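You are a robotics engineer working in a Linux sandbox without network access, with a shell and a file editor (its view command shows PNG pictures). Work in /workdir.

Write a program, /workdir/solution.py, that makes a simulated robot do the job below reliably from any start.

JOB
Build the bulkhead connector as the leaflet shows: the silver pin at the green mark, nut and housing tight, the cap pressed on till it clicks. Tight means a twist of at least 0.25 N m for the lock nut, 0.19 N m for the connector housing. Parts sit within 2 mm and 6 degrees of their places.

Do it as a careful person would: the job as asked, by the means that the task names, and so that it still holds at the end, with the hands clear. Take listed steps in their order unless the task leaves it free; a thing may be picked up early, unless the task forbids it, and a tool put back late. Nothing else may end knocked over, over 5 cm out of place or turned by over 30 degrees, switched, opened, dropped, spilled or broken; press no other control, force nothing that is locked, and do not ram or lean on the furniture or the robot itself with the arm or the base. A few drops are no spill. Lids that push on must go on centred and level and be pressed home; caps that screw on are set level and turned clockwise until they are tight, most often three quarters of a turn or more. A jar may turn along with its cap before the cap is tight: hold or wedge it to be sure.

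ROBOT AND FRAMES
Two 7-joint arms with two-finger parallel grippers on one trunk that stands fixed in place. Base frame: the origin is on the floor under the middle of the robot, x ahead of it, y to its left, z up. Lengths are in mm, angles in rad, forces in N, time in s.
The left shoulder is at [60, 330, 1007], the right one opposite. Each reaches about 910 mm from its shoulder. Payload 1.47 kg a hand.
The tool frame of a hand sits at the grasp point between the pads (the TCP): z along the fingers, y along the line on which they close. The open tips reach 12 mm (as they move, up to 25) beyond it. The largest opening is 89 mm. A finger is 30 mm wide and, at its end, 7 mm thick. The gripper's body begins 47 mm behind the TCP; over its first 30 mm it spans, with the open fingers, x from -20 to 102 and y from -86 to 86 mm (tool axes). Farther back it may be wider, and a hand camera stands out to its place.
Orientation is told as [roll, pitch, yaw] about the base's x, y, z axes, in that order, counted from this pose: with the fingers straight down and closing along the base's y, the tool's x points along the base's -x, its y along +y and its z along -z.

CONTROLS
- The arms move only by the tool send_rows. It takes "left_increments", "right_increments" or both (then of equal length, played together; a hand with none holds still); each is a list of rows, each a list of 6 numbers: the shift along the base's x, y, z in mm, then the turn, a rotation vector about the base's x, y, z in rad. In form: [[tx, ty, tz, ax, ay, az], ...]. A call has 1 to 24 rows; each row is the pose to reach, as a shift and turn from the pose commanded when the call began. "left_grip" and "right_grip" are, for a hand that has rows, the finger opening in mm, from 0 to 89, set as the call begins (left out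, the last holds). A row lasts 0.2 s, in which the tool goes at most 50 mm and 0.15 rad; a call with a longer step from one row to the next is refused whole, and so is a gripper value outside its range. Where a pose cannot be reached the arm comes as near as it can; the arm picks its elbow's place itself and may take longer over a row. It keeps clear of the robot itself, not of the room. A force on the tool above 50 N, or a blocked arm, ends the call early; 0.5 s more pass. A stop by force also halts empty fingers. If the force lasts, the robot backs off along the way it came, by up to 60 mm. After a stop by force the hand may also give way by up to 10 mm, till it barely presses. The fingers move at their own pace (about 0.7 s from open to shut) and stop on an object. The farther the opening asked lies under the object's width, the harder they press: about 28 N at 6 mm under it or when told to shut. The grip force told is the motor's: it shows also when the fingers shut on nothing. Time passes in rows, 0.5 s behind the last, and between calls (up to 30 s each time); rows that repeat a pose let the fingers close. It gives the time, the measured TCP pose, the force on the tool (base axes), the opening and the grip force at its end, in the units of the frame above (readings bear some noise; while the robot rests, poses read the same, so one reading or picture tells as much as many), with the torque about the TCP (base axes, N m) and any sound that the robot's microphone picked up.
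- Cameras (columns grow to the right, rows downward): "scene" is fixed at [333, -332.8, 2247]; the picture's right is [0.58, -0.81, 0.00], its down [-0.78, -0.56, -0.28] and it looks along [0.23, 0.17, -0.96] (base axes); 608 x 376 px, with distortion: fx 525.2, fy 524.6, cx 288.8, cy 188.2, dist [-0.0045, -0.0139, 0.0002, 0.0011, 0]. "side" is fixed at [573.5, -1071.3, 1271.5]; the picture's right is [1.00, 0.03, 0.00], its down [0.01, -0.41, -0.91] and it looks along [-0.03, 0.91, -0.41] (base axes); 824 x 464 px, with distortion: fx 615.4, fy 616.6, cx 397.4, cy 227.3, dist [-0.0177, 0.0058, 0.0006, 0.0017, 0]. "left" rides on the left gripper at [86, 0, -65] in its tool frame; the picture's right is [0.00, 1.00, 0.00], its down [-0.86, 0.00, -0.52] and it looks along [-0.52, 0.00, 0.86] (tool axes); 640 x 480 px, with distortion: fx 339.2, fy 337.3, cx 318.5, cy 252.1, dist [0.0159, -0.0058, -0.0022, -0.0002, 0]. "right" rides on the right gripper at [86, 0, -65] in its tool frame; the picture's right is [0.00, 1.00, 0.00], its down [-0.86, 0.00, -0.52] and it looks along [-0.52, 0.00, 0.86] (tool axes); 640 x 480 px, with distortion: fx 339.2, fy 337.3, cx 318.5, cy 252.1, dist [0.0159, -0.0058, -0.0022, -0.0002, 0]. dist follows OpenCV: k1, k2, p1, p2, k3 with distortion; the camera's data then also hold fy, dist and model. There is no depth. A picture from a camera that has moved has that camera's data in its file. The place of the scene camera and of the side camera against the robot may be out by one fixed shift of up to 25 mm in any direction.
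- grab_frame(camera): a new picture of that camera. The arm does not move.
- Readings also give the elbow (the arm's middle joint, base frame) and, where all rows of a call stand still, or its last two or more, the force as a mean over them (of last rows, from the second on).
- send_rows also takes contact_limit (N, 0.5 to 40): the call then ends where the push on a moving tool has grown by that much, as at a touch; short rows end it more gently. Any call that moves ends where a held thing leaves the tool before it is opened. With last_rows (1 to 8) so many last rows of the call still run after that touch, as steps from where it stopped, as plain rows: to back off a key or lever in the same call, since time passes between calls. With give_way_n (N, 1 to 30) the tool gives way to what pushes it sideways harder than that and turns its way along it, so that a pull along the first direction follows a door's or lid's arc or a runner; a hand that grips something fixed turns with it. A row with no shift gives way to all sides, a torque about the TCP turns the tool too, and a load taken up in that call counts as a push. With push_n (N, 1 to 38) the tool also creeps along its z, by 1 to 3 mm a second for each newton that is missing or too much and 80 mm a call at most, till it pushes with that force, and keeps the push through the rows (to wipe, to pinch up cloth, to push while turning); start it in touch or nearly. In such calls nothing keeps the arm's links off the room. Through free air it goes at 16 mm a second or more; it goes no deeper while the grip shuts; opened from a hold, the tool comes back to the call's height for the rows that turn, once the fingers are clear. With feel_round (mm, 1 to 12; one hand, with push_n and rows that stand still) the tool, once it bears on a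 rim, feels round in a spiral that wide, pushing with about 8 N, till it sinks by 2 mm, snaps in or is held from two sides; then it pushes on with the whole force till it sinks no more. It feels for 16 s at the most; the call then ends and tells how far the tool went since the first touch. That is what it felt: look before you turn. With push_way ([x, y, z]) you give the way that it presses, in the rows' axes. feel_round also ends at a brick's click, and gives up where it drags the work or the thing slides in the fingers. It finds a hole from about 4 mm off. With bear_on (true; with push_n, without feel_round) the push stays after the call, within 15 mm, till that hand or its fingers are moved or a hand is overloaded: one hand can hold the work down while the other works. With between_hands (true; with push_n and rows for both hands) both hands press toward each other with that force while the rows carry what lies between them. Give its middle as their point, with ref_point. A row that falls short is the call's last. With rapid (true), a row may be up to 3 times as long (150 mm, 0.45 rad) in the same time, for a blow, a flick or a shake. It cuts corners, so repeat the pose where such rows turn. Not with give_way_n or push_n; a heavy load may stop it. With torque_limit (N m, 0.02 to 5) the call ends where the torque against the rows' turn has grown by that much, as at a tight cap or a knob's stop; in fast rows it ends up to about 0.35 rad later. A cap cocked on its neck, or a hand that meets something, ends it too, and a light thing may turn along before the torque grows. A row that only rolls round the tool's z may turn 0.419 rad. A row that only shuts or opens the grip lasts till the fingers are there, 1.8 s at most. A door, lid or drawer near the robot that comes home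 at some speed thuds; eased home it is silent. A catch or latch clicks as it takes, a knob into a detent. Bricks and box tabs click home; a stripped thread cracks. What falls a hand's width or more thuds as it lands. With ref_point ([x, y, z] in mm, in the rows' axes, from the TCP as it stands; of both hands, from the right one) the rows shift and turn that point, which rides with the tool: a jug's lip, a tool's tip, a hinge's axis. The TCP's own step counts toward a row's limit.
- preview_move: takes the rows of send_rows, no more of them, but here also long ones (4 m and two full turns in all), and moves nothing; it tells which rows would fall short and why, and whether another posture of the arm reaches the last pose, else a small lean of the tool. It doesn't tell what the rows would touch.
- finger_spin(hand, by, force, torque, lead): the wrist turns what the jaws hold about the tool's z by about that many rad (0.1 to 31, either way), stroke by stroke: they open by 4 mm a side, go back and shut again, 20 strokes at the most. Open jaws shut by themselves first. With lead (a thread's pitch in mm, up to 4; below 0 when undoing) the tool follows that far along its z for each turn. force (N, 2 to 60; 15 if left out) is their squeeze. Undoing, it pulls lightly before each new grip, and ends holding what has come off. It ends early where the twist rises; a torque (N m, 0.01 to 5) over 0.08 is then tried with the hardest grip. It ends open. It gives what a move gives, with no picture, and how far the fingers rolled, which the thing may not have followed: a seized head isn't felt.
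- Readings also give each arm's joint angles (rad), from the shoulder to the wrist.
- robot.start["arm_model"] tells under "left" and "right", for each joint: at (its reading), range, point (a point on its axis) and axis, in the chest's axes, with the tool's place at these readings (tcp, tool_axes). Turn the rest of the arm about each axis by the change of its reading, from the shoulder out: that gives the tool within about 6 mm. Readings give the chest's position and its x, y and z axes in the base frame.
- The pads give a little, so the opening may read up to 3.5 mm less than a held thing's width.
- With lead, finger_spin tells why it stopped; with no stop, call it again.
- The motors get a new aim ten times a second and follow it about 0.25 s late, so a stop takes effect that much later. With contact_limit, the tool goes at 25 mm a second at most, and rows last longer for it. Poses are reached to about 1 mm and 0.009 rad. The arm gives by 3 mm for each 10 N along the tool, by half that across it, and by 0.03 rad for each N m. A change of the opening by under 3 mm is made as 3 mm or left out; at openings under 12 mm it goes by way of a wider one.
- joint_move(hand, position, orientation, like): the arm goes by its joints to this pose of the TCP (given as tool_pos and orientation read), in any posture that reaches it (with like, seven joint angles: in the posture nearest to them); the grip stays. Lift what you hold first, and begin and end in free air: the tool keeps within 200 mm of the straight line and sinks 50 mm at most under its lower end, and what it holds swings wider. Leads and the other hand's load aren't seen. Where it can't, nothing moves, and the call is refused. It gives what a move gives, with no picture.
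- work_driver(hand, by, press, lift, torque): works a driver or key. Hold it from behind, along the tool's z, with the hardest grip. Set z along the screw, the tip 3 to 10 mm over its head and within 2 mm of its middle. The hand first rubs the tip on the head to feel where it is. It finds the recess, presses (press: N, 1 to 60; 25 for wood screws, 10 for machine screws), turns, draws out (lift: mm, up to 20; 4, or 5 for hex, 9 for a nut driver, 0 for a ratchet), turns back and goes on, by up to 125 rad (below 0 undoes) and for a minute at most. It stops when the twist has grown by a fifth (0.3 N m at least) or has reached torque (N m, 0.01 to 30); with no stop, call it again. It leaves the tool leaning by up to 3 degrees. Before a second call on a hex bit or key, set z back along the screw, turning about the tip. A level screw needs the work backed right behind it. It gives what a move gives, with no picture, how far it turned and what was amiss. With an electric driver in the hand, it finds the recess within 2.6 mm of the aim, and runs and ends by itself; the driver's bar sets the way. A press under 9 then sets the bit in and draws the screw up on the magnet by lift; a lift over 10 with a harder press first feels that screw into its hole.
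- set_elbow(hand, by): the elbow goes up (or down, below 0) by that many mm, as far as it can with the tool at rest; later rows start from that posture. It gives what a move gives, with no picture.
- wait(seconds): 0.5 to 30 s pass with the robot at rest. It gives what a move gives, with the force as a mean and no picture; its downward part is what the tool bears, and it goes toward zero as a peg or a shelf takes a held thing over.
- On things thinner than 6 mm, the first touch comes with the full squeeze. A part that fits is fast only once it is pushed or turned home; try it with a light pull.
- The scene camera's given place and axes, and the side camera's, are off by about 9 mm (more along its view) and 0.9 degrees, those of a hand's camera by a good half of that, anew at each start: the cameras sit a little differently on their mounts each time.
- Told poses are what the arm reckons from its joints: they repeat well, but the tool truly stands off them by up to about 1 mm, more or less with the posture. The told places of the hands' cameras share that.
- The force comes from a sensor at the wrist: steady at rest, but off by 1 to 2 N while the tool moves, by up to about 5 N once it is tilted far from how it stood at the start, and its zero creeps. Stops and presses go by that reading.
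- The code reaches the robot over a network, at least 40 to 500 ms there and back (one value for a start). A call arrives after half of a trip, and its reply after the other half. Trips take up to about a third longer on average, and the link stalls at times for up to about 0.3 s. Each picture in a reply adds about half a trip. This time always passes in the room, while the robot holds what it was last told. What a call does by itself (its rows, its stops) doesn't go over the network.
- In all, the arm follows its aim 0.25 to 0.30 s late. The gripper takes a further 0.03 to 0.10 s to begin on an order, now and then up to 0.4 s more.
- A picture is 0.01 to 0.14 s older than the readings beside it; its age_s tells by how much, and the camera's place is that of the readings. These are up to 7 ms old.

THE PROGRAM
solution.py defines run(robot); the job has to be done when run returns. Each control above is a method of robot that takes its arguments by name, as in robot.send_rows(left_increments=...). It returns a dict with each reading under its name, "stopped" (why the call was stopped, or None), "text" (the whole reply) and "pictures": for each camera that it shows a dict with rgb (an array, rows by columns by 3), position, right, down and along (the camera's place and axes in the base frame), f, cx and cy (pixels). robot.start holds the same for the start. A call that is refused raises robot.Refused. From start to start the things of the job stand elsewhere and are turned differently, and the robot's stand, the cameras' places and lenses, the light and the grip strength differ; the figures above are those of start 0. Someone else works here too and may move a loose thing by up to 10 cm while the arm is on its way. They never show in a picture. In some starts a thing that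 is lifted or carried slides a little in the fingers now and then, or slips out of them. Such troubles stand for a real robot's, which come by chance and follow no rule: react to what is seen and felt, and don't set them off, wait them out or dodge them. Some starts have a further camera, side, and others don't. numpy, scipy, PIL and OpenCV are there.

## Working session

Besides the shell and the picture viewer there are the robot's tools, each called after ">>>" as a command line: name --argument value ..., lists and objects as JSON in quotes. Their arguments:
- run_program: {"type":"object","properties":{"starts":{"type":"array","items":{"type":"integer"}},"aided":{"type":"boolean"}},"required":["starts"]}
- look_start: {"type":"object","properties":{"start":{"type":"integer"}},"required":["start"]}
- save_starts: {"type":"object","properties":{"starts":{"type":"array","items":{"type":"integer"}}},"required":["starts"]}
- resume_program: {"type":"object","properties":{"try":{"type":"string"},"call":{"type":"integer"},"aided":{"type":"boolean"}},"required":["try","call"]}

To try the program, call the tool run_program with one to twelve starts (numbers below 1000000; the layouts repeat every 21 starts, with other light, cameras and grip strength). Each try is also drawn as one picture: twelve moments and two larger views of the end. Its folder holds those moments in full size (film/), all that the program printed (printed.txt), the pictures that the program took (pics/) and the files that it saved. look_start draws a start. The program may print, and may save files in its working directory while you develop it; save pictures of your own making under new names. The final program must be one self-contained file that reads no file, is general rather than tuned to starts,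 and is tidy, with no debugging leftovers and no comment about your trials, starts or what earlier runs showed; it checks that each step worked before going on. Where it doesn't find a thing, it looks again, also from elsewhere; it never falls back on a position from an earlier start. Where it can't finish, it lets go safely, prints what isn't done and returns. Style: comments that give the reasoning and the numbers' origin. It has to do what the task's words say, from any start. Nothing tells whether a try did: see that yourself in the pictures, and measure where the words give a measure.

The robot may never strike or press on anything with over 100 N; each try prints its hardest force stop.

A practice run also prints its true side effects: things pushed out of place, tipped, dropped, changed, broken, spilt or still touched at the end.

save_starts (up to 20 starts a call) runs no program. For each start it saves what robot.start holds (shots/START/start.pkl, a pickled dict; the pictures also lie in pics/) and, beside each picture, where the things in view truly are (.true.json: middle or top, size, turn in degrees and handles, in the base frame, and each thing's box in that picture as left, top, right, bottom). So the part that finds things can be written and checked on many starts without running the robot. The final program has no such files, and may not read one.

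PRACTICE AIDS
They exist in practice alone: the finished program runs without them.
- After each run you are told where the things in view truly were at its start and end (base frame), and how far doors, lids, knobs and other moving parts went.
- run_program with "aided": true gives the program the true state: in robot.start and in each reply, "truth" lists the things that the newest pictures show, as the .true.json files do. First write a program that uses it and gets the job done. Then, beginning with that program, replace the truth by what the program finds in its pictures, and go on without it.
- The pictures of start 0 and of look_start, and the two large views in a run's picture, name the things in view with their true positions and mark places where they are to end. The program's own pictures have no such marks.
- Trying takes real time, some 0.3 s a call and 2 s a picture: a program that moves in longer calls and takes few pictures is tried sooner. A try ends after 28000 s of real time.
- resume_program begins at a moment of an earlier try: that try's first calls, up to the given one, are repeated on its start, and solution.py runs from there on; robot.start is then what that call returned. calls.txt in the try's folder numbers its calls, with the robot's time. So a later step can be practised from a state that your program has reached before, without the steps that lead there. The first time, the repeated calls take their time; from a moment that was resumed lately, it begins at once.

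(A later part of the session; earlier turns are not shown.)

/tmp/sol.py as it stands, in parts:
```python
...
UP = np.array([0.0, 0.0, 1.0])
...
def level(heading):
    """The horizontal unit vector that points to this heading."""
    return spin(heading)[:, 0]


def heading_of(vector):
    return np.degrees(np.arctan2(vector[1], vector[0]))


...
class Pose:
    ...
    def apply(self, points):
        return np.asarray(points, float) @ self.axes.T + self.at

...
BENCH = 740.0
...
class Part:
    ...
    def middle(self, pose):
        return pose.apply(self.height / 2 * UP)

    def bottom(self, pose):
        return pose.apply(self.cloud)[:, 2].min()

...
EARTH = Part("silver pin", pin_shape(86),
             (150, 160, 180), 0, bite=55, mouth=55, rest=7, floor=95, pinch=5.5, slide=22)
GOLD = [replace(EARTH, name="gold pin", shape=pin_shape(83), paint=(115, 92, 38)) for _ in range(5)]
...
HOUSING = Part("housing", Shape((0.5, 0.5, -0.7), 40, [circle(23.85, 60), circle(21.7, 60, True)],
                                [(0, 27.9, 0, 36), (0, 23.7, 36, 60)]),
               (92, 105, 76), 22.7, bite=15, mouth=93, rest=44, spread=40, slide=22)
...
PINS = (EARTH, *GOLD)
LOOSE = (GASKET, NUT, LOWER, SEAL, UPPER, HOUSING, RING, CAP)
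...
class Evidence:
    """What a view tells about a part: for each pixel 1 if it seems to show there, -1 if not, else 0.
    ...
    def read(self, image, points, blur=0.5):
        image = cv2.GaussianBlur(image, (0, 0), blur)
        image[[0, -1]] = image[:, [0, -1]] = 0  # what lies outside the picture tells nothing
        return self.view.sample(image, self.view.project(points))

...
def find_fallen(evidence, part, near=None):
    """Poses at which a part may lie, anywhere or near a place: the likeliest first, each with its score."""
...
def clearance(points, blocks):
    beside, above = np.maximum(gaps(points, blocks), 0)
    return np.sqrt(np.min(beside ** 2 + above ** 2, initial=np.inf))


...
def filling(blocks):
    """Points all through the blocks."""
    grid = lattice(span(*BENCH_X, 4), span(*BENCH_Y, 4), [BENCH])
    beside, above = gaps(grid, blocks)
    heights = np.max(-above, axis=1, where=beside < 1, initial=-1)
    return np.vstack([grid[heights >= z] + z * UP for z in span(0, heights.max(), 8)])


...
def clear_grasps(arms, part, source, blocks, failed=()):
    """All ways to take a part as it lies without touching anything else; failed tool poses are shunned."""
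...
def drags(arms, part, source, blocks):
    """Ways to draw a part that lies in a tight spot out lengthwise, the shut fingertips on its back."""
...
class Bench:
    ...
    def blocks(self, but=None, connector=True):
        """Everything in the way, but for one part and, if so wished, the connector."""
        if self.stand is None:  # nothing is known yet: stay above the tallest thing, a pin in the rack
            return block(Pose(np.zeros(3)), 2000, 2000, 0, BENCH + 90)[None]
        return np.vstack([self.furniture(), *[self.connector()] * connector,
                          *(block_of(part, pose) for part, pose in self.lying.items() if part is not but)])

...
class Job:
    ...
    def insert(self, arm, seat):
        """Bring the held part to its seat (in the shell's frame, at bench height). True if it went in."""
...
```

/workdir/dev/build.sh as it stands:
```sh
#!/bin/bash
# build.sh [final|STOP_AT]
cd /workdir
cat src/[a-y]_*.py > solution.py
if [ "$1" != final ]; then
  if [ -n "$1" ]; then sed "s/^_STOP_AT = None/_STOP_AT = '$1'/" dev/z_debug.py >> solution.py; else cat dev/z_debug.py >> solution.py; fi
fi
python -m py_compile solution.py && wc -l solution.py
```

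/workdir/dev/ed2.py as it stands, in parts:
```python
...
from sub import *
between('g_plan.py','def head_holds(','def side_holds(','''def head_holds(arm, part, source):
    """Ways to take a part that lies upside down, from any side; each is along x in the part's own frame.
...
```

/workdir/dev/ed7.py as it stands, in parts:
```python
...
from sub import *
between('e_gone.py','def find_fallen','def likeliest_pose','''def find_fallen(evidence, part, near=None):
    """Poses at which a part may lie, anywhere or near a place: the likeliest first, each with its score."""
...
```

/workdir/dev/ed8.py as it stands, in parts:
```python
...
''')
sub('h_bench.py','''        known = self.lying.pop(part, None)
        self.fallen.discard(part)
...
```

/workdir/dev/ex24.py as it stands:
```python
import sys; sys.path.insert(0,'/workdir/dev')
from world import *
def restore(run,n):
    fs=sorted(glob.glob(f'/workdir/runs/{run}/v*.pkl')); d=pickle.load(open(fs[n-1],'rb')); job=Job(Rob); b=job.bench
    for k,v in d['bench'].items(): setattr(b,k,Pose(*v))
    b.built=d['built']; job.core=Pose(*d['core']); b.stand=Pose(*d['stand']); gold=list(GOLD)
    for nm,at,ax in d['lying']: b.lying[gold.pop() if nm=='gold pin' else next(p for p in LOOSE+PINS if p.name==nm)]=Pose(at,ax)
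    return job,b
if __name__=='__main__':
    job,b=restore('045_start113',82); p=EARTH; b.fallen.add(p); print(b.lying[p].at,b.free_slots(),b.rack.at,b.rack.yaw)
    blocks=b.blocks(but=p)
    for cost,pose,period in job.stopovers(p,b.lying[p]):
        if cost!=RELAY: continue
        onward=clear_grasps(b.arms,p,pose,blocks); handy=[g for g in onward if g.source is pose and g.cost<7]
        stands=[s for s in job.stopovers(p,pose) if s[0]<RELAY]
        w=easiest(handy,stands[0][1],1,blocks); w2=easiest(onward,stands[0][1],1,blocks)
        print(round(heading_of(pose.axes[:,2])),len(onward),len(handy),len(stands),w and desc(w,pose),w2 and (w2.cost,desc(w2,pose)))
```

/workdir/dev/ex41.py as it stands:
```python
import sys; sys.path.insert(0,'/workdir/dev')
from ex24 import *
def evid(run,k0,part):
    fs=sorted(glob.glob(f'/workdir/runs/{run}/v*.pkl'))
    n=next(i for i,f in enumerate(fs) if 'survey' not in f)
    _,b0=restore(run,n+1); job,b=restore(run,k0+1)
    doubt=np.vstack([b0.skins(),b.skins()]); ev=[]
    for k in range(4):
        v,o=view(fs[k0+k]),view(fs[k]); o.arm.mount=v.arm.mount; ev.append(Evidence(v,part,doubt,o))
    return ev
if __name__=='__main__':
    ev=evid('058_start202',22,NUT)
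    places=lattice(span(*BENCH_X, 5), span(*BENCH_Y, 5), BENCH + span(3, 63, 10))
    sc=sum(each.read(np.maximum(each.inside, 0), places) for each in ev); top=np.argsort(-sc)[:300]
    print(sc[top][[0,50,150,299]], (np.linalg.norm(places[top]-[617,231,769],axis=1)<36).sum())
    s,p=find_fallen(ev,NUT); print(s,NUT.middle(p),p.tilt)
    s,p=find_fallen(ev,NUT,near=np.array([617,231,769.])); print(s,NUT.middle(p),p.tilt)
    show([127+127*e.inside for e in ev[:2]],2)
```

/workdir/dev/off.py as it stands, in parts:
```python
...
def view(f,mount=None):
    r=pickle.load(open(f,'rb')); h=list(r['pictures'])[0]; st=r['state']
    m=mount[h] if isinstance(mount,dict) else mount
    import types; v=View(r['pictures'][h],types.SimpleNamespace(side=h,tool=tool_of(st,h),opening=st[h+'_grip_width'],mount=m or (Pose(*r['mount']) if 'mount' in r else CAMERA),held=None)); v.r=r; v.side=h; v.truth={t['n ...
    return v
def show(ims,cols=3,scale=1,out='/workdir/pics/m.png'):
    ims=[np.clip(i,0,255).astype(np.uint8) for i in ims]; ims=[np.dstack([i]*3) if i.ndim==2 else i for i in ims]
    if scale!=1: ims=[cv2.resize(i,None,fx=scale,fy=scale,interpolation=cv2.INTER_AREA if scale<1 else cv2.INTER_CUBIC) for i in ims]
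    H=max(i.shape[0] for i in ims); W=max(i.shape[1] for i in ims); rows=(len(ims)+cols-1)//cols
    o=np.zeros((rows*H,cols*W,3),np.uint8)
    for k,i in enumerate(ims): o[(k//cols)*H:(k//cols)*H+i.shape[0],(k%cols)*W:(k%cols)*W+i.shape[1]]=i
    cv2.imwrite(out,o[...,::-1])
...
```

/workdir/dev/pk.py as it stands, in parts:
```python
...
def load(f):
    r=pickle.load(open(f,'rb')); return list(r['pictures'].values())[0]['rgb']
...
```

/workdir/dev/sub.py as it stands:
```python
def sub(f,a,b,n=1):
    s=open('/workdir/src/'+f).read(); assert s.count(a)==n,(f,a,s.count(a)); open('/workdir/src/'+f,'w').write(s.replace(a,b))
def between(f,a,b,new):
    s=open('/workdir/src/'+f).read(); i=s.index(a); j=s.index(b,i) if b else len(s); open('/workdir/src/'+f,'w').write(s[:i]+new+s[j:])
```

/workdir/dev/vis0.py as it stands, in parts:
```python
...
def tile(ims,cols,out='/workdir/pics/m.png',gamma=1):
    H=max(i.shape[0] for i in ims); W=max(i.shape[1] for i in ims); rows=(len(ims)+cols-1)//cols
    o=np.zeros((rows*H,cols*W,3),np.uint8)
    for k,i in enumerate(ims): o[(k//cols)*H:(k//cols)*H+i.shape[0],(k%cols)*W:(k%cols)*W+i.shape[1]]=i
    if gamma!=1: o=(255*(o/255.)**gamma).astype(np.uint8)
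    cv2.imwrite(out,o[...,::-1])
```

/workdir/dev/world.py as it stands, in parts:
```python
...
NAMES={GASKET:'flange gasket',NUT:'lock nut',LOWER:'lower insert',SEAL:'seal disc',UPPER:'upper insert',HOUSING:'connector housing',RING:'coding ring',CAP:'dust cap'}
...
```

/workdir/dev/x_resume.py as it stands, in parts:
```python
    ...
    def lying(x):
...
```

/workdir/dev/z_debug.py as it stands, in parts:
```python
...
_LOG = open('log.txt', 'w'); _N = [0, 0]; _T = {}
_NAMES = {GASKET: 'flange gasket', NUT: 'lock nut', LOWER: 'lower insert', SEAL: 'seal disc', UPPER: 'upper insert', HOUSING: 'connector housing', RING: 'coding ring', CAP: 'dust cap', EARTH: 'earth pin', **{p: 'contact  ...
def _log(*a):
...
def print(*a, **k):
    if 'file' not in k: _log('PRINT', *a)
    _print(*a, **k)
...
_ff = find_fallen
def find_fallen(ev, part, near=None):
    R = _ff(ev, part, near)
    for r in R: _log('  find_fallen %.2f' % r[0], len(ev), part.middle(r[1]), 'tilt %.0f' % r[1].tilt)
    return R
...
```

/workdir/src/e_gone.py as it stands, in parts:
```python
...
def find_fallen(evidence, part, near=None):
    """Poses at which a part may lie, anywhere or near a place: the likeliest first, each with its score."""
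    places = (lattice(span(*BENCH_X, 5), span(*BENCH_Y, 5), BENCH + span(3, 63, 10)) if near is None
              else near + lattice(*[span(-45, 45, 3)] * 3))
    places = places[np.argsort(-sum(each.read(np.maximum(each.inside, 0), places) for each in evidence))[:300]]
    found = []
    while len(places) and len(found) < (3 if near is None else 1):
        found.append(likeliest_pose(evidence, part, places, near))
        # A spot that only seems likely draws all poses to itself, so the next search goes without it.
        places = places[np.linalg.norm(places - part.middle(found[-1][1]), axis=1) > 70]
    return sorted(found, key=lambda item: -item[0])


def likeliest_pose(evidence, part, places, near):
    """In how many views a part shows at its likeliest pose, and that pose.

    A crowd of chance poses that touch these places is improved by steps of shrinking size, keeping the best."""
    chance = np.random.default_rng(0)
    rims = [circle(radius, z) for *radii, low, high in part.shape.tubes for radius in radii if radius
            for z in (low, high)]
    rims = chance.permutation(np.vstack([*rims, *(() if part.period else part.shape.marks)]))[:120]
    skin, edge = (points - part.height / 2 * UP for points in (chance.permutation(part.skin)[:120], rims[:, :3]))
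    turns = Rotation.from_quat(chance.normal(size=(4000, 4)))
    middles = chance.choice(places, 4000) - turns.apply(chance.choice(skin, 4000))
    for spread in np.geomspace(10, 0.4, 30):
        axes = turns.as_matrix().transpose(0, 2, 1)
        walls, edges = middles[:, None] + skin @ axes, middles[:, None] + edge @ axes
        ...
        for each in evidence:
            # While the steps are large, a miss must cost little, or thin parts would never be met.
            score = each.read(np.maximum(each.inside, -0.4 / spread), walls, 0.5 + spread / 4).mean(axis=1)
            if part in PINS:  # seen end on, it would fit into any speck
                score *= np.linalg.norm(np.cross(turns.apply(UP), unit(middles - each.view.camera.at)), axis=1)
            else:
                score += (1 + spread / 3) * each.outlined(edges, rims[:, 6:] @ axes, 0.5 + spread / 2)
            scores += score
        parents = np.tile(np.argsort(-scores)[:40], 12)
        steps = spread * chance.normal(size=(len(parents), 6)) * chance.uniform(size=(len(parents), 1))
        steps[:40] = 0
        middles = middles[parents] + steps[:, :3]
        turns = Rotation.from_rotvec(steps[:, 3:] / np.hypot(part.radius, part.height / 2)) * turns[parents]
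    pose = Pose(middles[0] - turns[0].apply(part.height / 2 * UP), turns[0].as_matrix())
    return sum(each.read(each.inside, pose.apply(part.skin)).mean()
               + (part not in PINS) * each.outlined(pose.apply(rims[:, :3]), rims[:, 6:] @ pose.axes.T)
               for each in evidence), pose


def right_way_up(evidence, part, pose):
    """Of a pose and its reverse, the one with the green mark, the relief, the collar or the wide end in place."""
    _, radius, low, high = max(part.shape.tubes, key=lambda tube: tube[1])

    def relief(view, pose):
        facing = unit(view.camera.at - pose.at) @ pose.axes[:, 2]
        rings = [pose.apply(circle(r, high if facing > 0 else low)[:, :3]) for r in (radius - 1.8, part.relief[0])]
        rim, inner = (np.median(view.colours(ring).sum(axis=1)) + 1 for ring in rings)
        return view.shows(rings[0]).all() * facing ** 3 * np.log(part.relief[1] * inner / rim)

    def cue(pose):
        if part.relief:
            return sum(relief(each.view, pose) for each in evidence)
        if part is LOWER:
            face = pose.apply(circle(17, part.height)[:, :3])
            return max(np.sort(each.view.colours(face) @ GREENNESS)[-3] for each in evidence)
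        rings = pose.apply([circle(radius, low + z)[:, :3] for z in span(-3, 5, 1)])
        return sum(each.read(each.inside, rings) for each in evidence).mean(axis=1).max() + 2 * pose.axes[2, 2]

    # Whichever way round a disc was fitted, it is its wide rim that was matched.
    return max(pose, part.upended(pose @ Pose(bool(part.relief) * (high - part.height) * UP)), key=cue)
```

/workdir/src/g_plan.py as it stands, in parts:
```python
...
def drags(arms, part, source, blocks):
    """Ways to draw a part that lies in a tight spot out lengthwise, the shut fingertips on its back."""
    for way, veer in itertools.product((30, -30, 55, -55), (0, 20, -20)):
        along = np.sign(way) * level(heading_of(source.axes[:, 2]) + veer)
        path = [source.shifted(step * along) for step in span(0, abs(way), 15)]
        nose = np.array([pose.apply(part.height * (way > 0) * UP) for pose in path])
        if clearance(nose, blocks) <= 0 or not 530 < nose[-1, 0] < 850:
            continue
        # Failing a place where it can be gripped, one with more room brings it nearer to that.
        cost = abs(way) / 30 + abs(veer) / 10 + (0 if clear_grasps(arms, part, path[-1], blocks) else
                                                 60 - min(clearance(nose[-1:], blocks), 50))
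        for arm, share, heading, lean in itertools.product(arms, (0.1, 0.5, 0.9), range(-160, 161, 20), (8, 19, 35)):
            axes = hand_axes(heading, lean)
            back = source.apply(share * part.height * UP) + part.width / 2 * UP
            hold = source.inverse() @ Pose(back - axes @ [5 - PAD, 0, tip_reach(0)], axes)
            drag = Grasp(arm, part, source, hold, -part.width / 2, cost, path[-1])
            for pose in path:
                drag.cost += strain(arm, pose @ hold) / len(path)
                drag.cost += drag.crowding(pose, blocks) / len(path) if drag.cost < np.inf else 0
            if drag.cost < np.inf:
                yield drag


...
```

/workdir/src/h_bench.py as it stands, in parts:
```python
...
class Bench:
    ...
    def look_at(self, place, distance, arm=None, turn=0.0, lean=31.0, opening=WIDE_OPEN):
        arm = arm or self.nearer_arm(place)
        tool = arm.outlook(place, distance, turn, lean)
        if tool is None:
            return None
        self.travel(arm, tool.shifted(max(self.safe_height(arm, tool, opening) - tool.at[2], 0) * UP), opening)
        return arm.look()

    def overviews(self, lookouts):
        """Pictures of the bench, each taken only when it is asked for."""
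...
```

View /workdir/pics/m.png

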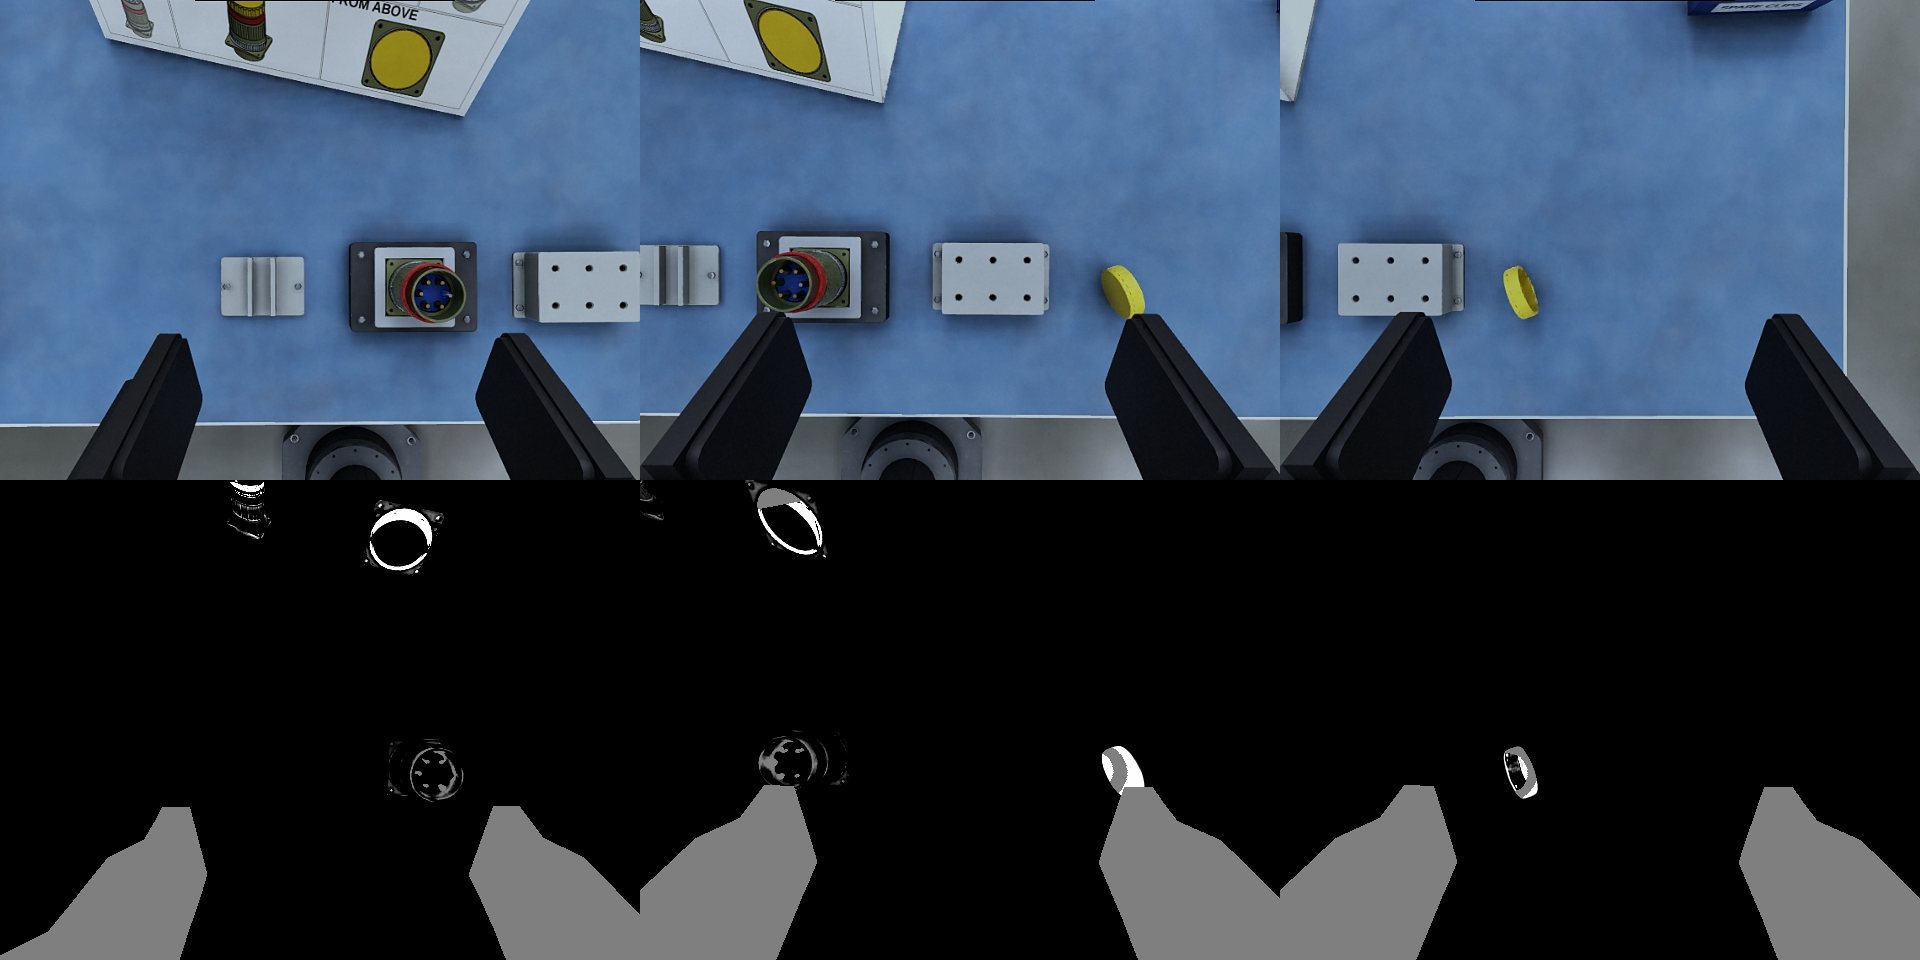

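```bash
cd /workdir && cat > dev/ex45.py <<'EOF'
import sys,glob,pickle
for run in sys.argv[1:]:
  for rd in sorted(glob.glob(f'/workdir/runs/{run}')):
    last=None
    for f in sorted(glob.glob(rd+'/v*.pkl')):
        for t in pickle.load(open(f,'rb'))['truth']:
            if 'leaflet' in t['name'] and (t['centre'],t['yaw'])!=last:
                print(f.split('/')[-2:],t['centre'],t['yaw'],t['tilt'],t['size']); last=(t['centre'],t['yaw'])
EOF
python dev/ex45.py '063_*'; grep -E "SEEK|^ take|STEP|PRINT|set_down|drag|look v" runs/063_start180/log.txt | sed -n '/STEP housing/,$p' | cut -c1-170 | grep -v seek_fallen
```

```text
['063_start174', 'v005_survey_look_at.pkl'] [1064.0, 27.0, 873.0] -97.0 0 [420.0, 193.0, 265.0]
['063_start175', 'v002_survey_look_at.pkl'] [996.0, 109.0, 873.0] -95.0 0 [420.0, 193.0, 265.0]
['063_start176', 'v002_survey_look_at.pkl'] [998.0, 18.0, 873.0] -93.0 0 [420.0, 193.0, 265.0]
['063_start177', 'v003_survey_look_at.pkl'] [975.0, -147.0, 873.0] -93.0 0 [420.0, 193.0, 265.0]
['063_start178', 'v002_survey_look_at.pkl'] [973.0, -144.0, 873.0] -84.0 0 [420.0, 193.0, 265.0]
['063_start179', 'v002_survey_look_at.pkl'] [1009.0, 117.0, 873.0] -81.0 0 [420.0, 193.0, 265.0]
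['063_start180', 'v002_survey_look_at.pkl'] [993.0, 122.0, 873.0] -104.0 0 [420.0, 193.0, 265.0]
['063_start180', 'v075_housing_look_at.pkl'] [1000.0, 122.0, 873.0] -102.0 0 [420.0, 193.0, 265.0]
['063_start181', 'v002_survey_look_at.pkl'] [1021.0, 20.0, 873.0] -75.0 0 [420.0, 193.0, 265.0]
STEP housing call 393 cpu 59
 take housing right h25 lean 25 -> h69 lean 25 gap 7 [785.6 -64.3 740. ] yaw -0.0 tilt 0.0 to [664.3   0.8 784. ] cost 0.6 spare 56 114
  look v074_housing_take call 396
PRINT FORCED housing 0.7; looking again
  look v075_housing_look_at call 405
  look v080_housing_look_at call 418
  look v081_housing_look_at call 420
  look v082_housing_look_at call 423
  look v083_housing_look_at call 426
  SEEK housing trust True True fallen True [742.3  46.8 736.6] yaw -34.2 tilt 12.3 axis h84 err [-1.   6.1 -2. ] dyaw 0.0 truetilt 90 cpu 10
 take housing left h13 lean 15 -> h31 lean 19 gap 7 [742.3  46.8 736.6] yaw -34.2 tilt 12.3 to [580. 250. 740.] cost 2.2 spare 71 259
PRINT the fingers did not close on the housing; looking again
  look v084_housing_look_at call 436
  look v089_housing_look_at call 448
  look v090_housing_look_at call 450
  look v091_housing_look_at call 452
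  look v092_housing_look_at call 455
  SEEK housing trust False True fallen True [738.   88.4 767.6] yaw -165.8 tilt 90.2 axis h-75 err [-0.2  0.4 -0.5] dyaw 0.0 truetilt 90 cpu 9
 take housing left h-75 lean 19 -> h60 lean 19 gap 7 [738.   88.4 767.6] yaw -165.8 tilt 90.2 to [565.  224.  767.8] cost 2.4 spare 36 224
  set_down [565.  224.  767.8] yaw -30.0 tilt 90.0
  look v093_housing_look_at call 469
  look v098_housing_look_at call 482
  look v099_housing_look_at call 484
  look v100_housing_look_at call 486
  look v101_housing_look_at call 489
  SEEK housing trust True True fallen True [579.7 253.  737.3] yaw 127.0 tilt 13.3 axis h-97 err [-2.1 -3.8 -1.5] dyaw 0.0 truetilt 90 cpu 16
 take housing left h-68 lean 7 -> h-49 lean 19 gap 7 [579.7 253.  737.3] yaw 127.0 tilt 13.3 to [580. 250. 740.] cost 1.5 spare 242 259
PRINT the fingers touched something on their way to the housing; looking again
  look v102_housing_look_at call 495
  look v107_housing_look_at call 508
  look v108_housing_look_at call 510
  look v109_housing_look_at call 512
  look v110_housing_look_at call 515
  SEEK housing trust False True fallen True [567.  223.7 768.2] yaw 149.9 tilt 90.6 axis h60 err [-0.2 -0.2 -0.1] dyaw 0.0 truetilt 90 cpu 16
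 take housing left h-101 lean 50 -> h31 lean -38 gap 7 [567.  223.7 768.2] yaw 149.9 tilt 90.6 to [580. 250. 740.] cost 5.6 spare 44 48
  set_down [580. 250. 740.] yaw -27.5 tilt 0.0
  look v111_housing_look_at call 531
  SEEK housing trust True True fallen False [580.3 250.4 740. ] yaw 0.0 tilt 0.0 axis h-31 err [0.3 0.4 0. ] dyaw 0.0 truetilt 0 cpu 0
 take housing left h35 lean 19 -> h-29 lean 19 gap 7 [580.3 250.4 740. ] yaw 0.0 tilt 0.0 to [664.3   0.8 784. ] cost 0.4 spare 255 118
  look v112_housing_take call 533
  look v113_housing_insert call 539
  look v114_housing_look_at call 548
STEP ring call 592 cpu 123
 take coding ring right h15 lean 38 -> h69 lean 38 gap 7 [ 902.5 -322.7  740. ] yaw -0.0 tilt 0.0 to [664.2   1.2 814. ] cost 9.7 spare 12 141
  look v115_ring_take call 596
PRINT FORCED coding ring 0.0; looking again
  look v116_ring_look_at call 604
  SEEK coding ring trust True True fallen False [ 899.7 -320.4  740. ] yaw -0.0 tilt 0.0 axis h-12 err [0.7 0.6 0. ] dyaw 0.0 truetilt 0 cpu 0
 take coding ring right h-15 lean 38 -> h69 lean 38 gap 7 [ 899.7 -320.4  740. ] yaw -0.0 tilt 0.0 to [664.2   1.2 814. ] cost 7.5 spare 14 141
  look v117_ring_take call 606
  look v118_ring_insert call 612
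  look v119_ring_look_at call 621
STEP cap call 621 cpu 124
 take cap right h35 lean 19 -> h29 lean 19 gap 7 [ 649.2 -302.2  740. ] yaw -0.0 tilt 0.0 to [664.6   0.7 829. ] cost 0.2 spare 202 114
  look v120_cap_take call 624
PRINT FORCED cap 0.9; looking again
  look v121_cap_look_at call 633
  look v126_cap_look_at call 646
  look v127_cap_look_at call 649
  look v128_cap_look_at call 652
  look v129_cap_look_at call 655
  SEEK cap trust True True fallen True [655.4 -97.1 756.8] yaw 57.2 tilt 176.3 axis h-71 err [-0.4  0.4 -0.7] dyaw 0.0 truetilt 175 cpu 10
 take cap right h56 lean -27 -> h110 lean 60 gap 7 [655.4 -97.1 756.8] yaw 57.2 tilt 176.3 to [ 652.5 -325.   768.7] cost 19.2 spare -1 7
  set_down [ 652.5 -325.   768.7] yaw 110.0 tilt 95.1
  look v130_cap_look_at call 672
  look v135_cap_look_at call 685
  SEEK cap trust True True fallen True [908.4  19.5 776.6] yaw 65.4 tilt 41.6 axis h167 err [251.6 341.6  14.3] dyaw 0.0 truetilt 90 cpu 11
  look v136_cap_look_at call 687
  look v141_cap_look_at call 699
  SEEK cap trust False True fallen True [908.6  19.  776.7] yaw 65.2 tilt 42.8 axis h162 err [251.8 341.6  14.2] dyaw 0.0 truetilt 90 cpu 13
PRINT Stopped: there is no clear way to take the cap. Not done: cap.
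```

```bash
cd /workdir && python dev/ex45.py '04[2-9]_*' '05[0-2]_*' | awk '{k=$1; if (k==p) {print q; print $0}; p=k; q=$0}' | cut -c1-140; sed -n '/STEP housing/,/v075/p' runs/063_start180/log.txt | cut -c1-220; sed -n 393,406p runs/063_start180/calls.txt
```

```text
STEP housing call 393 cpu 59
 take housing right h25 lean 25 -> h69 lean 25 gap 7 [785.6 -64.3 740. ] yaw -0.0 tilt 0.0 to [664.3   0.8 784. ] cost 0.6 spare 56 114
  look v074_housing_take call 396
  resight [784.7 -65.1 740. ] yaw -0.0 tilt 0.0 [0.86] err [-0.3 -0.1  0. ] dyaw 0.0 truetilt 0
    r lower t1030 n19 [777.  -68.6 781. ] e [0.  0.1 0.1] h25 F [ 0.4 -0.4  0.2] Mz 0.03 w 69.6 0.0 
    r grip t1032 n1 [777.3 -67.9 781.6] e [0.3 0.7 0.6] h25 F [ 0.2 -0.6  0. ] Mz 0.02 w 56.1 27.8 
    r _ t1037 n9 [702.8 -28.3 907.8] e [-0.2  0.5  0.3] h53 F [ 0.9 -0.2 -0.5] Mz 0.04 w 56.1 26.9 
    r _ t1039 n4 [677.8 -15.7 907.3] e [-0.3 -0.2 -0.2] h62 F [ 0.7 -0.8  0.4] Mz 0.05 w 68.0 0.0 
PRINT FORCED housing 0.7; looking again
  look v075_housing_look_at call 405
393 1013.6 s grab_frame
394 1018.4 s send_rows
395 1022.7 s send_rows
396 1023.0 s grab_frame
397 1025.0 s send_rows
398 1029.8 s send_rows
399 1031.8 s send_rows
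400 1034.5 s send_rows
401 1037.2 s send_rows
402 1038.8 s send_rows
403 1041.3 s send_rows
404 1045.3 s send_rows
405 1045.6 s grab_frame
406 1050.6 s send_rows
```

```bash
cd /workdir && grep -E "find_fallen|SEEK" runs/063_start180/log.txt | sed -n '/housing/,$p' | head -14; grep -B4 "SEEK housing" runs/063_start180/log.txt | grep find_f;  cat > dev/ex46.py <<'EOF'
import sys; sys.path.insert(0,'/workdir/dev')
from ex41 import *
def close(run,k0,part,n=4):
    fs=sorted(glob.glob(f'/workdir/runs/{run}/v*.pkl')); job,b=restore(run,k0+1)
    d=filling(b.blocks(but=part))
    return evid(run,k0,part)+[Evidence(view(f),part,d) for f in fs[k0+4:k0+4+n]]
if __name__=='__main__':
  for k0 in (75,93):
    ev=close('063_start180',k0,HOUSING)
    t=[t for t in ev[-1].view.r['truth'] if t['name']=='connector housing'][0]; c=np.array(t['centre'],float); print(t)
    s,p=find_fallen(ev[:4],HOUSING)[0]; near=HOUSING.middle(p); print(s,near,p.tilt)
    import numpy.random as R; d=R.default_rng
    for seed in range(5):
        R.default_rng=lambda x: d(seed); t0=time.time()
        s,p=find_fallen(ev,HOUSING,near)[0]; print('  %.2f'%s,HOUSING.middle(p)-c,'%.0f'%p.tilt,'%.1fs'%(time.time()-t0))
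    R.default_rng=d
  show([e.view.rgb for e in ev[4:]]+[127+127*e.inside for e in ev[4:]],4)
EOF
python dev/ex46.py
```

```text
  SEEK housing trust True True fallen True [742.3  46.8 736.6] yaw -34.2 tilt 12.3 axis h84 err [-1.   6.1 -2. ] dyaw 0.0 truetilt 90 cpu 10
  find_fallen 2.84 4 [744.6  65.7 767.1] tilt 169
  find_fallen 8.41 8 [745.8  59.4 767.5] tilt 90
  SEEK housing trust False True fallen True [738.   88.4 767.6] yaw -165.8 tilt 90.2 axis h-75 err [-0.2  0.4 -0.5] dyaw 0.0 truetilt 90 cpu 9
  find_fallen 1.29 4 [580.6 250.5 770.1] tilt 167
  find_fallen 0.03 4 [936.5 194.  771. ] tilt 119
  find_fallen -0.01 4 [904.8  23.3 776.4] tilt 24
  find_fallen 5.09 8 [578.9 246.2 766.5] tilt 13
  SEEK housing trust True True fallen True [579.7 253.  737.3] yaw 127.0 tilt 13.3 axis h-97 err [-2.1 -3.8 -1.5] dyaw 0.0 truetilt 90 cpu 16
  find_fallen 1.40 4 [580.7 250.6 767.6] tilt 166
  find_fallen 0.48 4 [892.5  14.3 791.7] tilt 149
  find_fallen 0.03 4 [930.9 170.8 771.9] tilt 122
  find_fallen 6.59 8 [581.8 249.8 767.9] tilt 91
  SEEK housing trust False True fallen True [567.  223.7 768.2] yaw 149.9 tilt 90.6 axis h60 err [-0.2 -0.2 -0.1] dyaw 0.0 truetilt 90 cpu 16
  find_fallen 6.46 8 [743.   53.1 766. ] tilt 12
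  find_fallen 8.41 8 [745.8  59.4 767.5] tilt 90
  find_fallen 5.09 8 [578.9 246.2 766.5] tilt 13
  find_fallen 6.59 8 [581.8 249.8 767.9] tilt 91
{'name': 'connector housing', 'centre': [744.0, 47.0, 768.0], 'size': [56.0, 56.0, 60.0], 'yaw': -179.0, 'tilt': 90, 'foot_top_z': [732.0, 804.0]}
2.999754849387547 [744.52  52.5  766.29] 171.26574595684667
  6.46 [-0.99  6.15 -2.04] 12 5.2s
  6.31 [-0.76  4.42  1.36] 7 5.3s
  6.26 [-0.4   4.69  1.56] 9 5.5s
  6.36 [-1.03  4.11  1.61] 7 5.3s
  6.28 [-2.12  3.42  3.93] 168 5.3s
{'name': 'connector housing', 'centre': [581.0, 250.0, 768.0], 'size': [56.0, 56.0, 60.0], 'yaw': -30.0, 'tilt': 90, 'foot_top_z': [730.0, 806.0]}
1.2902198744821014 [580.56 250.54 770.07] 166.5778465792307
  5.09 [-2.14 -3.84 -1.52] 13 5.2s
  5.09 [-1.69 -2.71  0.31] 15 5.3s
  5.08 [-1.36 -2.85  0.35] 17 5.2s
  4.94 [-1.81 -2.65  0.62] 15 5.2s
  4.96 [-1.01 -2.72  1.65] 15 5.2s
```

```bash
cd /workdir && cp src/e_gone.py /tmp/e_gone_062.py && cat > dev/ed9.py <<'EOF'
import sys; sys.path.insert(0,'/workdir/dev')
from sub import *
sub('e_gone.py','''        parents = np.tile(np.argsort(-scores)[:40], 12)
        steps = spread * chance.normal(size=(len(parents), 6)) * chance.uniform(size=(len(parents), 1))
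        steps[:40] = 0
''','''        # A squat part looks much the same standing and lying until the fit is close, so both kinds are kept.
        order = np.argsort(-scores)
        standing = np.abs(axes[order, 2, 2]) > 0.7
        best = order[np.where(standing, np.cumsum(standing), np.cumsum(~standing)) <= 32]
        parents = np.tile(best, 12)
        steps = spread * chance.normal(size=(len(parents), 6)) * chance.uniform(size=(len(parents), 1))
        steps[:len(best)] = 0
''')
sub('h_bench.py','''            return None
        pose = right_way_up(evidence, part, pose)
''','''            return None
        if part.bottom(pose) > BENCH + 8 and clearance(pose.apply(part.skin), self.blocks()) > 8:
            return None  # what seems to float is the leaflet's picture of the part
        pose = right_way_up(evidence, part, pose)
''')
EOF
python dev/ed9.py && python dev/ex46.py
```

```text
{'name': 'connector housing', 'centre': [744.0, 47.0, 768.0], 'size': [56.0, 56.0, 60.0], 'yaw': -179.0, 'tilt': 90, 'foot_top_z': [732.0, 804.0]}
2.9292786399594215 [745.18  48.92 769.14] 93.2608994798629
  6.46 [-0.99  6.1  -2.09] 12 7.2s
  6.34 [-0.54  4.74  2.  ] 6 7.3s
  6.30 [-0.43  4.74  1.66] 9 7.2s
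  8.04 [-0.77  0.59 -0.12] 89 7.5s
  7.89 [-0.57  0.42 -0.19] 89 7.5s
{'name': 'connector housing', 'centre': [581.0, 250.0, 768.0], 'size': [56.0, 56.0, 60.0], 'yaw': -30.0, 'tilt': 90, 'foot_top_z': [730.0, 806.0]}
1.164813227121187 [577.24 248.63 768.46] 93.42116036701529
  6.79 [-0.29  0.01 -0.3 ] 90 7.1s
  5.01 [-2.13 -2.78  2.51] 15 6.9s
  6.70 [-0.26  0.05 -0.5 ] 90 7.1s
  6.78 [-0.26 -0.19 -0.37] 91 6.7s
  6.62 [-0.43 -0.05 -0.62] 90 6.7s
```

```bash
cd /workdir && cat > dev/ed10.py <<'EOF'
import sys; sys.path.insert(0,'/workdir/dev')
from sub import *
sub('e_gone.py','''        # A squat part looks much the same standing and lying until the fit is close, so both kinds are kept.
        order = np.argsort(-scores)
        standing = np.abs(axes[order, 2, 2]) > 0.7
        best = order[np.where(standing, np.cumsum(standing), np.cumsum(~standing)) <= 32]
''','''        # A squat part looks much the same however it lies until the fit is close, so some of each kind are kept.
        order = np.argsort(-scores)
        kinds = np.abs(axes[order, 2] @ ways.T).argmax(axis=1)[:, None] == range(len(ways))
        best = order[np.cumsum(kinds, axis=0)[kinds] <= 20]
''')
sub('e_gone.py','''    chance = np.random.default_rng(0)
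''','''    chance, ways = np.random.default_rng(0), np.array([UP, level(0), level(60), level(120)])
''')
sub('e_gone.py','np.tile(best, 12)','np.tile(best, 10)')
EOF
python dev/ed10.py && python dev/ex46.py
```

```text
{'name': 'connector housing', 'centre': [744.0, 47.0, 768.0], 'size': [56.0, 56.0, 60.0], 'yaw': -179.0, 'tilt': 90, 'foot_top_z': [732.0, 804.0]}
3.4539366533530975 [744.13  48.11 768.56] 90.47166169814952
  7.83 [-0.29  0.42  0.41] 89 7.3s
  7.99 [-0.42  0.46 -0.25] 89 7.1s
  7.83 [-0.49  0.49 -0.24] 89 7.1s
  8.01 [-0.72  0.7  -0.14] 90 6.9s
  7.88 [-0.41  0.43 -0.27] 89 7.0s
{'name': 'connector housing', 'centre': [581.0, 250.0, 768.0], 'size': [56.0, 56.0, 60.0], 'yaw': -30.0, 'tilt': 90, 'foot_top_z': [730.0, 806.0]}
1.169123719931391 [577.21 248.3  768.98] 93.85341664673128
  6.55 [-0.15 -0.03 -0.42] 90 7.1s
  4.92 [-1.84 -2.12  0.22] 14 6.9s
  6.76 [-0.25  0.12 -0.48] 90 7.0s
  6.76 [-0.18  0.14 -0.38] 90 7.1s
  6.60 [-0.4   0.06 -0.46] 90 7.0s
```

```bash
cd /workdir && nproc && cat > dev/ex47.py <<'EOF'
import sys; sys.path.insert(0,'/workdir/dev')
from ex46 import *
src=open('/tmp/e_gone_062.py').read(); src=src[src.index('def find_fallen'):src.index('def right_way_up')].replace('find_fallen','old_ff').replace('likeliest_pose','old_lp'); exec(src,globals())
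NM={**NAMES,EARTH:'earth pin',GOLD[0]:'contact pin'}
jobs=[]
for log in sorted(glob.glob('/workdir/runs/0[56]*/log.txt')+glob.glob('/workdir/runs/04[7-9]*/log.txt')):
    ks=[]; n=0
    for l in open(log):
        if l.startswith('  look') and 'seek_fallen' in l: ks.append(int(l.split()[1][1:4])); n=0
        if l.startswith('  look') and 'look_at' in l: n+=1
        if l.startswith('  SEEK'):
            part=next(p for p in LOOSE+PINS if l[7:].startswith(p.name))
            if len(ks)==4 and 2<=n<=4: jobs.append((log.split('/')[-2],ks[0]-1,part,n))
            ks=[]
print(len(jobs),flush=True)
for run,k0,part,n in jobs[int(sys.argv[1])::2]:
    try: ev=close(run,k0,part,n)
    except Exception as e: continue
    ts=[t for e in ev[4:] for t in e.view.r['truth'] if t['name']==NM[part]]
    if not ts: continue
    def err(p):
        t=min(ts,key=lambda t:np.linalg.norm(part.middle(p)-t['centre'])); return np.linalg.norm(part.middle(p)-t['centre']), abs(abs(p.tilt-90)-abs(t['tilt']-90))
    out=[]
    for ff in (old_ff,find_fallen):
        s0,p0=ff(ev[:4],part)[0]; s,p=ff(ev,part,part.middle(p0))[0]; out+=[s0,err(p0)[0],s,*err(p)]
    print(run,k0,part.name,'| old %.2f %.0f near %.2f %.1f %.0f | new %.2f %.0f near %.2f %.1f %.0f'%tuple(out),flush=True)
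EOF
export OMP_NUM_THREADS=1 OPENBLAS_NUM_THREADS=1; (python dev/ex47.py 0 > /tmp/r0.txt 2>&1 &) ; (python dev/ex47.py 1 > /tmp/r1.txt 2>&1 &); sleep 5; cat /tmp/r0.txt
cat > dev/ex48.py <<'EOF'
import sys; sys.path.insert(0,'/workdir/dev')
from ex24 import *
job,b=restore('063_start177',102); p=HOUSING; src=b.lying[p]; print(src.at,src.tilt,heading_of(src.axes[:,2]))
for i in range(4):
    blocks=b.blocks(but=p); g=clear_grasps(b.arms,p,src,blocks); print('grasps',len(g))
    if g: break
    w=min(drags(b.arms,p,src,blocks),key=lambda w:w.cost,default=None)
    if not w: print('no drag'); break
    print(w.arm.side,w.cost,p.middle(w.target),(src@w.hold).yaw); src=w.target
EOF
python dev/ex48.py
```

```text
2
96
[864.81 -31.05 772.74] 93.53670306186775 85.47015914069233
grasps 0
no drag
```

```bash
cd /workdir && cat > dev/ed11.py <<'EOF'
import sys; sys.path.insert(0,'/workdir/dev')
from sub import *
between('g_plan.py','''        if clearance(nose, blocks) <= 0 or not 530''','''        for arm, share, heading, lean in''','''        if clearance(nose, blocks) <= 0 or not 530 < nose[-1, 0] < max(850, nose[0, 0] - 5):
            continue
        cost = abs(way) / 30 + abs(veer) / 10
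        if not clear_grasps(arms, part, path[-1], blocks):  # then more room or less distance is a step toward it
            distance = min(np.hypot(*(part.middle(path[-1]) - arm.shoulder)[:2]) for arm in arms)
            cost += 60 - min(clearance(nose[-1:], blocks), 50) + max(distance - 750, 0) / 3
''')
sub('g_plan.py','''"""Ways to draw a part that lies in a tight spot out lengthwise, the shut fingertips on its back."""''','''"""Ways to draw a part out of a tight or distant spot lengthwise, the shut fingertips on its back."""''')
sub('g_plan.py','range(-160, 161, 20), (8, 19, 35))','range(-160, 161, 20), (8, 19, 40))')
EOF
python dev/ed11.py && python dev/ex48.py
```

```text
[864.81 -31.05 772.74] 93.53670306186775 85.47015914069233
grasps 0
right 9.930448283521685 [844.34 -51.24 770.89] 39.99999999999999
grasps 14
```

```bash
cd /workdir && python - <<'EOF'
import sys; sys.path.insert(0,'/workdir/dev')
from sub import *
sub('g_plan.py','range(-160, 161, 20), (8, 19, 40))','range(-160, 161, 20), (8, 19, 37))')
EOF
python dev/ex48.py; cat dev/resume.sh dev/x_resume.py
```

```text
[864.81 -31.05 772.74] 93.53670306186775 85.47015914069233
grasps 0
right 12.533011546366405 [854.72 -28.5  770.89] 20.0
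grasps 8
#!/bin/bash
# resume.sh RUN VIEWNUMBER 'python statements using job, b'
cd /workdir; dev/build.sh >/dev/null; cat dev/x_resume.py >> solution.py
cat >> solution.py <<EOF
def run(robot):
    job = _restore(robot, '$1', $2); b = job.bench
    try:
        $3
    except Stuck as e: print('Stuck', e)
EOF
python - <<EOF
import pickle,glob
d=pickle.load(open(sorted(glob.glob('runs/$1/v*.pkl'))[$2-1],'rb')); t=d['state']['time']
L=[l.split() for l in open('runs/$1/calls.txt')]
print('resume call',next(l for l in L if float(l[1])>=t-.06 and l[3]=='grab_frame'))
EOF

import glob as _glob, types as _types
def _restore(robot, rundir, number):
    fs = sorted(_glob.glob(f'/workdir/runs/{rundir}/v*.pkl')); ds = [_pk.load(open(f, 'rb')) for f in fs[:number]]; d = ds[-1]
    job = Job(robot); b = job.bench; arms = {a.side: a for a in b.arms}
    for x in ds: arms[list(x['pictures'])[0]].mount = Pose(*x['mount'])
    for k, v in d['bench'].items(): setattr(b, k, Pose(*v))
    b.built = d['built']; job.core = Pose(*d['core'])
    def lying(x):
        if 'lying' not in x:
            out = {}
            for t in [t for y in ds[:4] for t in y['truth']]:
                for p in LOOSE + PINS:
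                    c = np.array(t.get('centre', [0, 0, 0]))
                    if _NAMES[p] == t['name'] and p not in out and all(np.hypot(*(q.at - c)[:2]) > 5 for q in out.values()): out[p] = Pose(c - p.height / 2 * UP, spin(t['yaw'] if p.period else 0))
            return out
        out = {}; gold = GOLD[5 - sum(n == 'gold pin' for n, *_ in x['lying']):]
        for n, at, ax in x['lying']: out[gold.pop(0) if n == 'gold pin' else next(p for p in LOOSE + PINS if p.name == n)] = Pose(at, ax)
        return out
    first = next(x for f, x in zip(fs, ds) if 'survey' not in f)
    b.lying = lying(first); b.stand = Pose(b.lying[GASKET].at, b.fixture.axes); built, b.built = b.built, 45; b.first_parts = b.skins(); b.built = built; b.lying = lying(d)
    for x in ds[:4]:
        h = list(x['pictures'])[0]; st = x['state']; a = arms[h]; keep = a.tool, a.opening
        a.tool = Pose(np.array(st[h + '_tool_pos']), Rotation.from_euler('xyz', st[h + '_orientation']).as_matrix() @ READ_AXES); a.opening = st[h + '_grip_width']
        b.first_views.append(View(x['pictures'][h], a)); a.tool, a.opening = keep
    return job
```

```bash
cd /workdir && dev/resume.sh 063_start177 102 'b.fallen.add(HOUSING); job.housing(); job.ring(); job.cap()'; cat /tmp/r0.txt /tmp/r1.txt | cut -c1-130
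```

```text
resume call ['484', '1313.5', 's', 'grab_frame']
96
047_start124 47 seal disc | old 0.91 1 near 5.27 1.3 2 | new 0.91 1 near 5.29 1.5 1
96
049_start132 17 gasket | old 2.60 0 near 4.38 0.5 2 | new 2.54 1 near 4.41 0.3 0
```

>>> resume_program --try "063_start177" --call 484 --aided true

```text
start 177: the program ran to its end; ended at 1915 s after 196 calls; force stops 0; side effects: none; picture: runs/064_start177/film.png
truly, at the start (base frame, mm): flange gasket middle [665.0, 120.0, 756.0], turned -90.0 degrees; lower insert middle [547.0, -38.0, 755.0], turned -102.0 degrees; earth pin middle [685.0, -235.0, 787.0], turned -90.0 degrees; contact pin middle [685.0, -271.0, 785.0], turned -90.0 degrees; contact pin middle [645.0, -199.0, 785.0], turned -90.0 degrees; contact pin middle [645.0, -235.0, 785.0], turned -90.0 degrees; contact pin middle [645.0, -271.0, 785.0], turned -90.0 degrees; contact pin middle [685.0, -199.0, 785.0], turned -90.0 degrees; seal disc middle [562.0, 160.0, 744.0], turned -62.0 degrees; upper insert middle [789.0, 218.0, 747.0], turned 157.0 degrees; coding ring middle [556.0, -199.0, 745.0], turned -160.0 degrees; lock nut middle [705.0, 276.0, 745.0], turned 142.0 degrees; connector housing middle [778.0, -33.0, 770.0], turned -164.0 degrees; dust cap middle [762.0, -362.0, 747.0], turned -84.0 degrees
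truly, at the end (base frame, mm): flange gasket middle [665.0, -50.0, 766.0], turned -98.0 degrees; lower insert middle [666.0, -50.0, 779.0], turned -91.0 degrees; earth pin middle [664.0, -62.0, 790.0], turned -90.0 degrees; contact pin middle [675.0, -44.0, 788.0], turned -61.0 degrees; contact pin middle [654.0, -56.0, 788.0], turned -63.0 degrees; contact pin middle [665.0, -37.0, 788.0], turned -91.0 degrees; contact pin middle [675.0, -56.0, 788.0], turned -61.0 degrees; contact pin middle [654.0, -43.0, 788.0], turned -30.0 degrees; seal disc middle [665.0, -50.0, 800.0], turned -91.0 degrees; upper insert middle [664.0, -50.0, 811.0], turned -91.0 degrees; coding ring middle [665.0, -50.0, 819.0], turned -148.0 degrees; lock nut middle [665.0, -50.0, 772.0], turned 128.0 degrees; connector housing middle [665.0, -50.0, 808.0], turned 6.0 degrees; dust cap middle [665.0, -50.0, 835.0], turned -54.0 degrees; connector shell middle [665.0, -50.0, 763.0], turned -91.0 degrees; connector leaflet middle [975.0, -147.0, 873.0], turned -93.0 degrees
```

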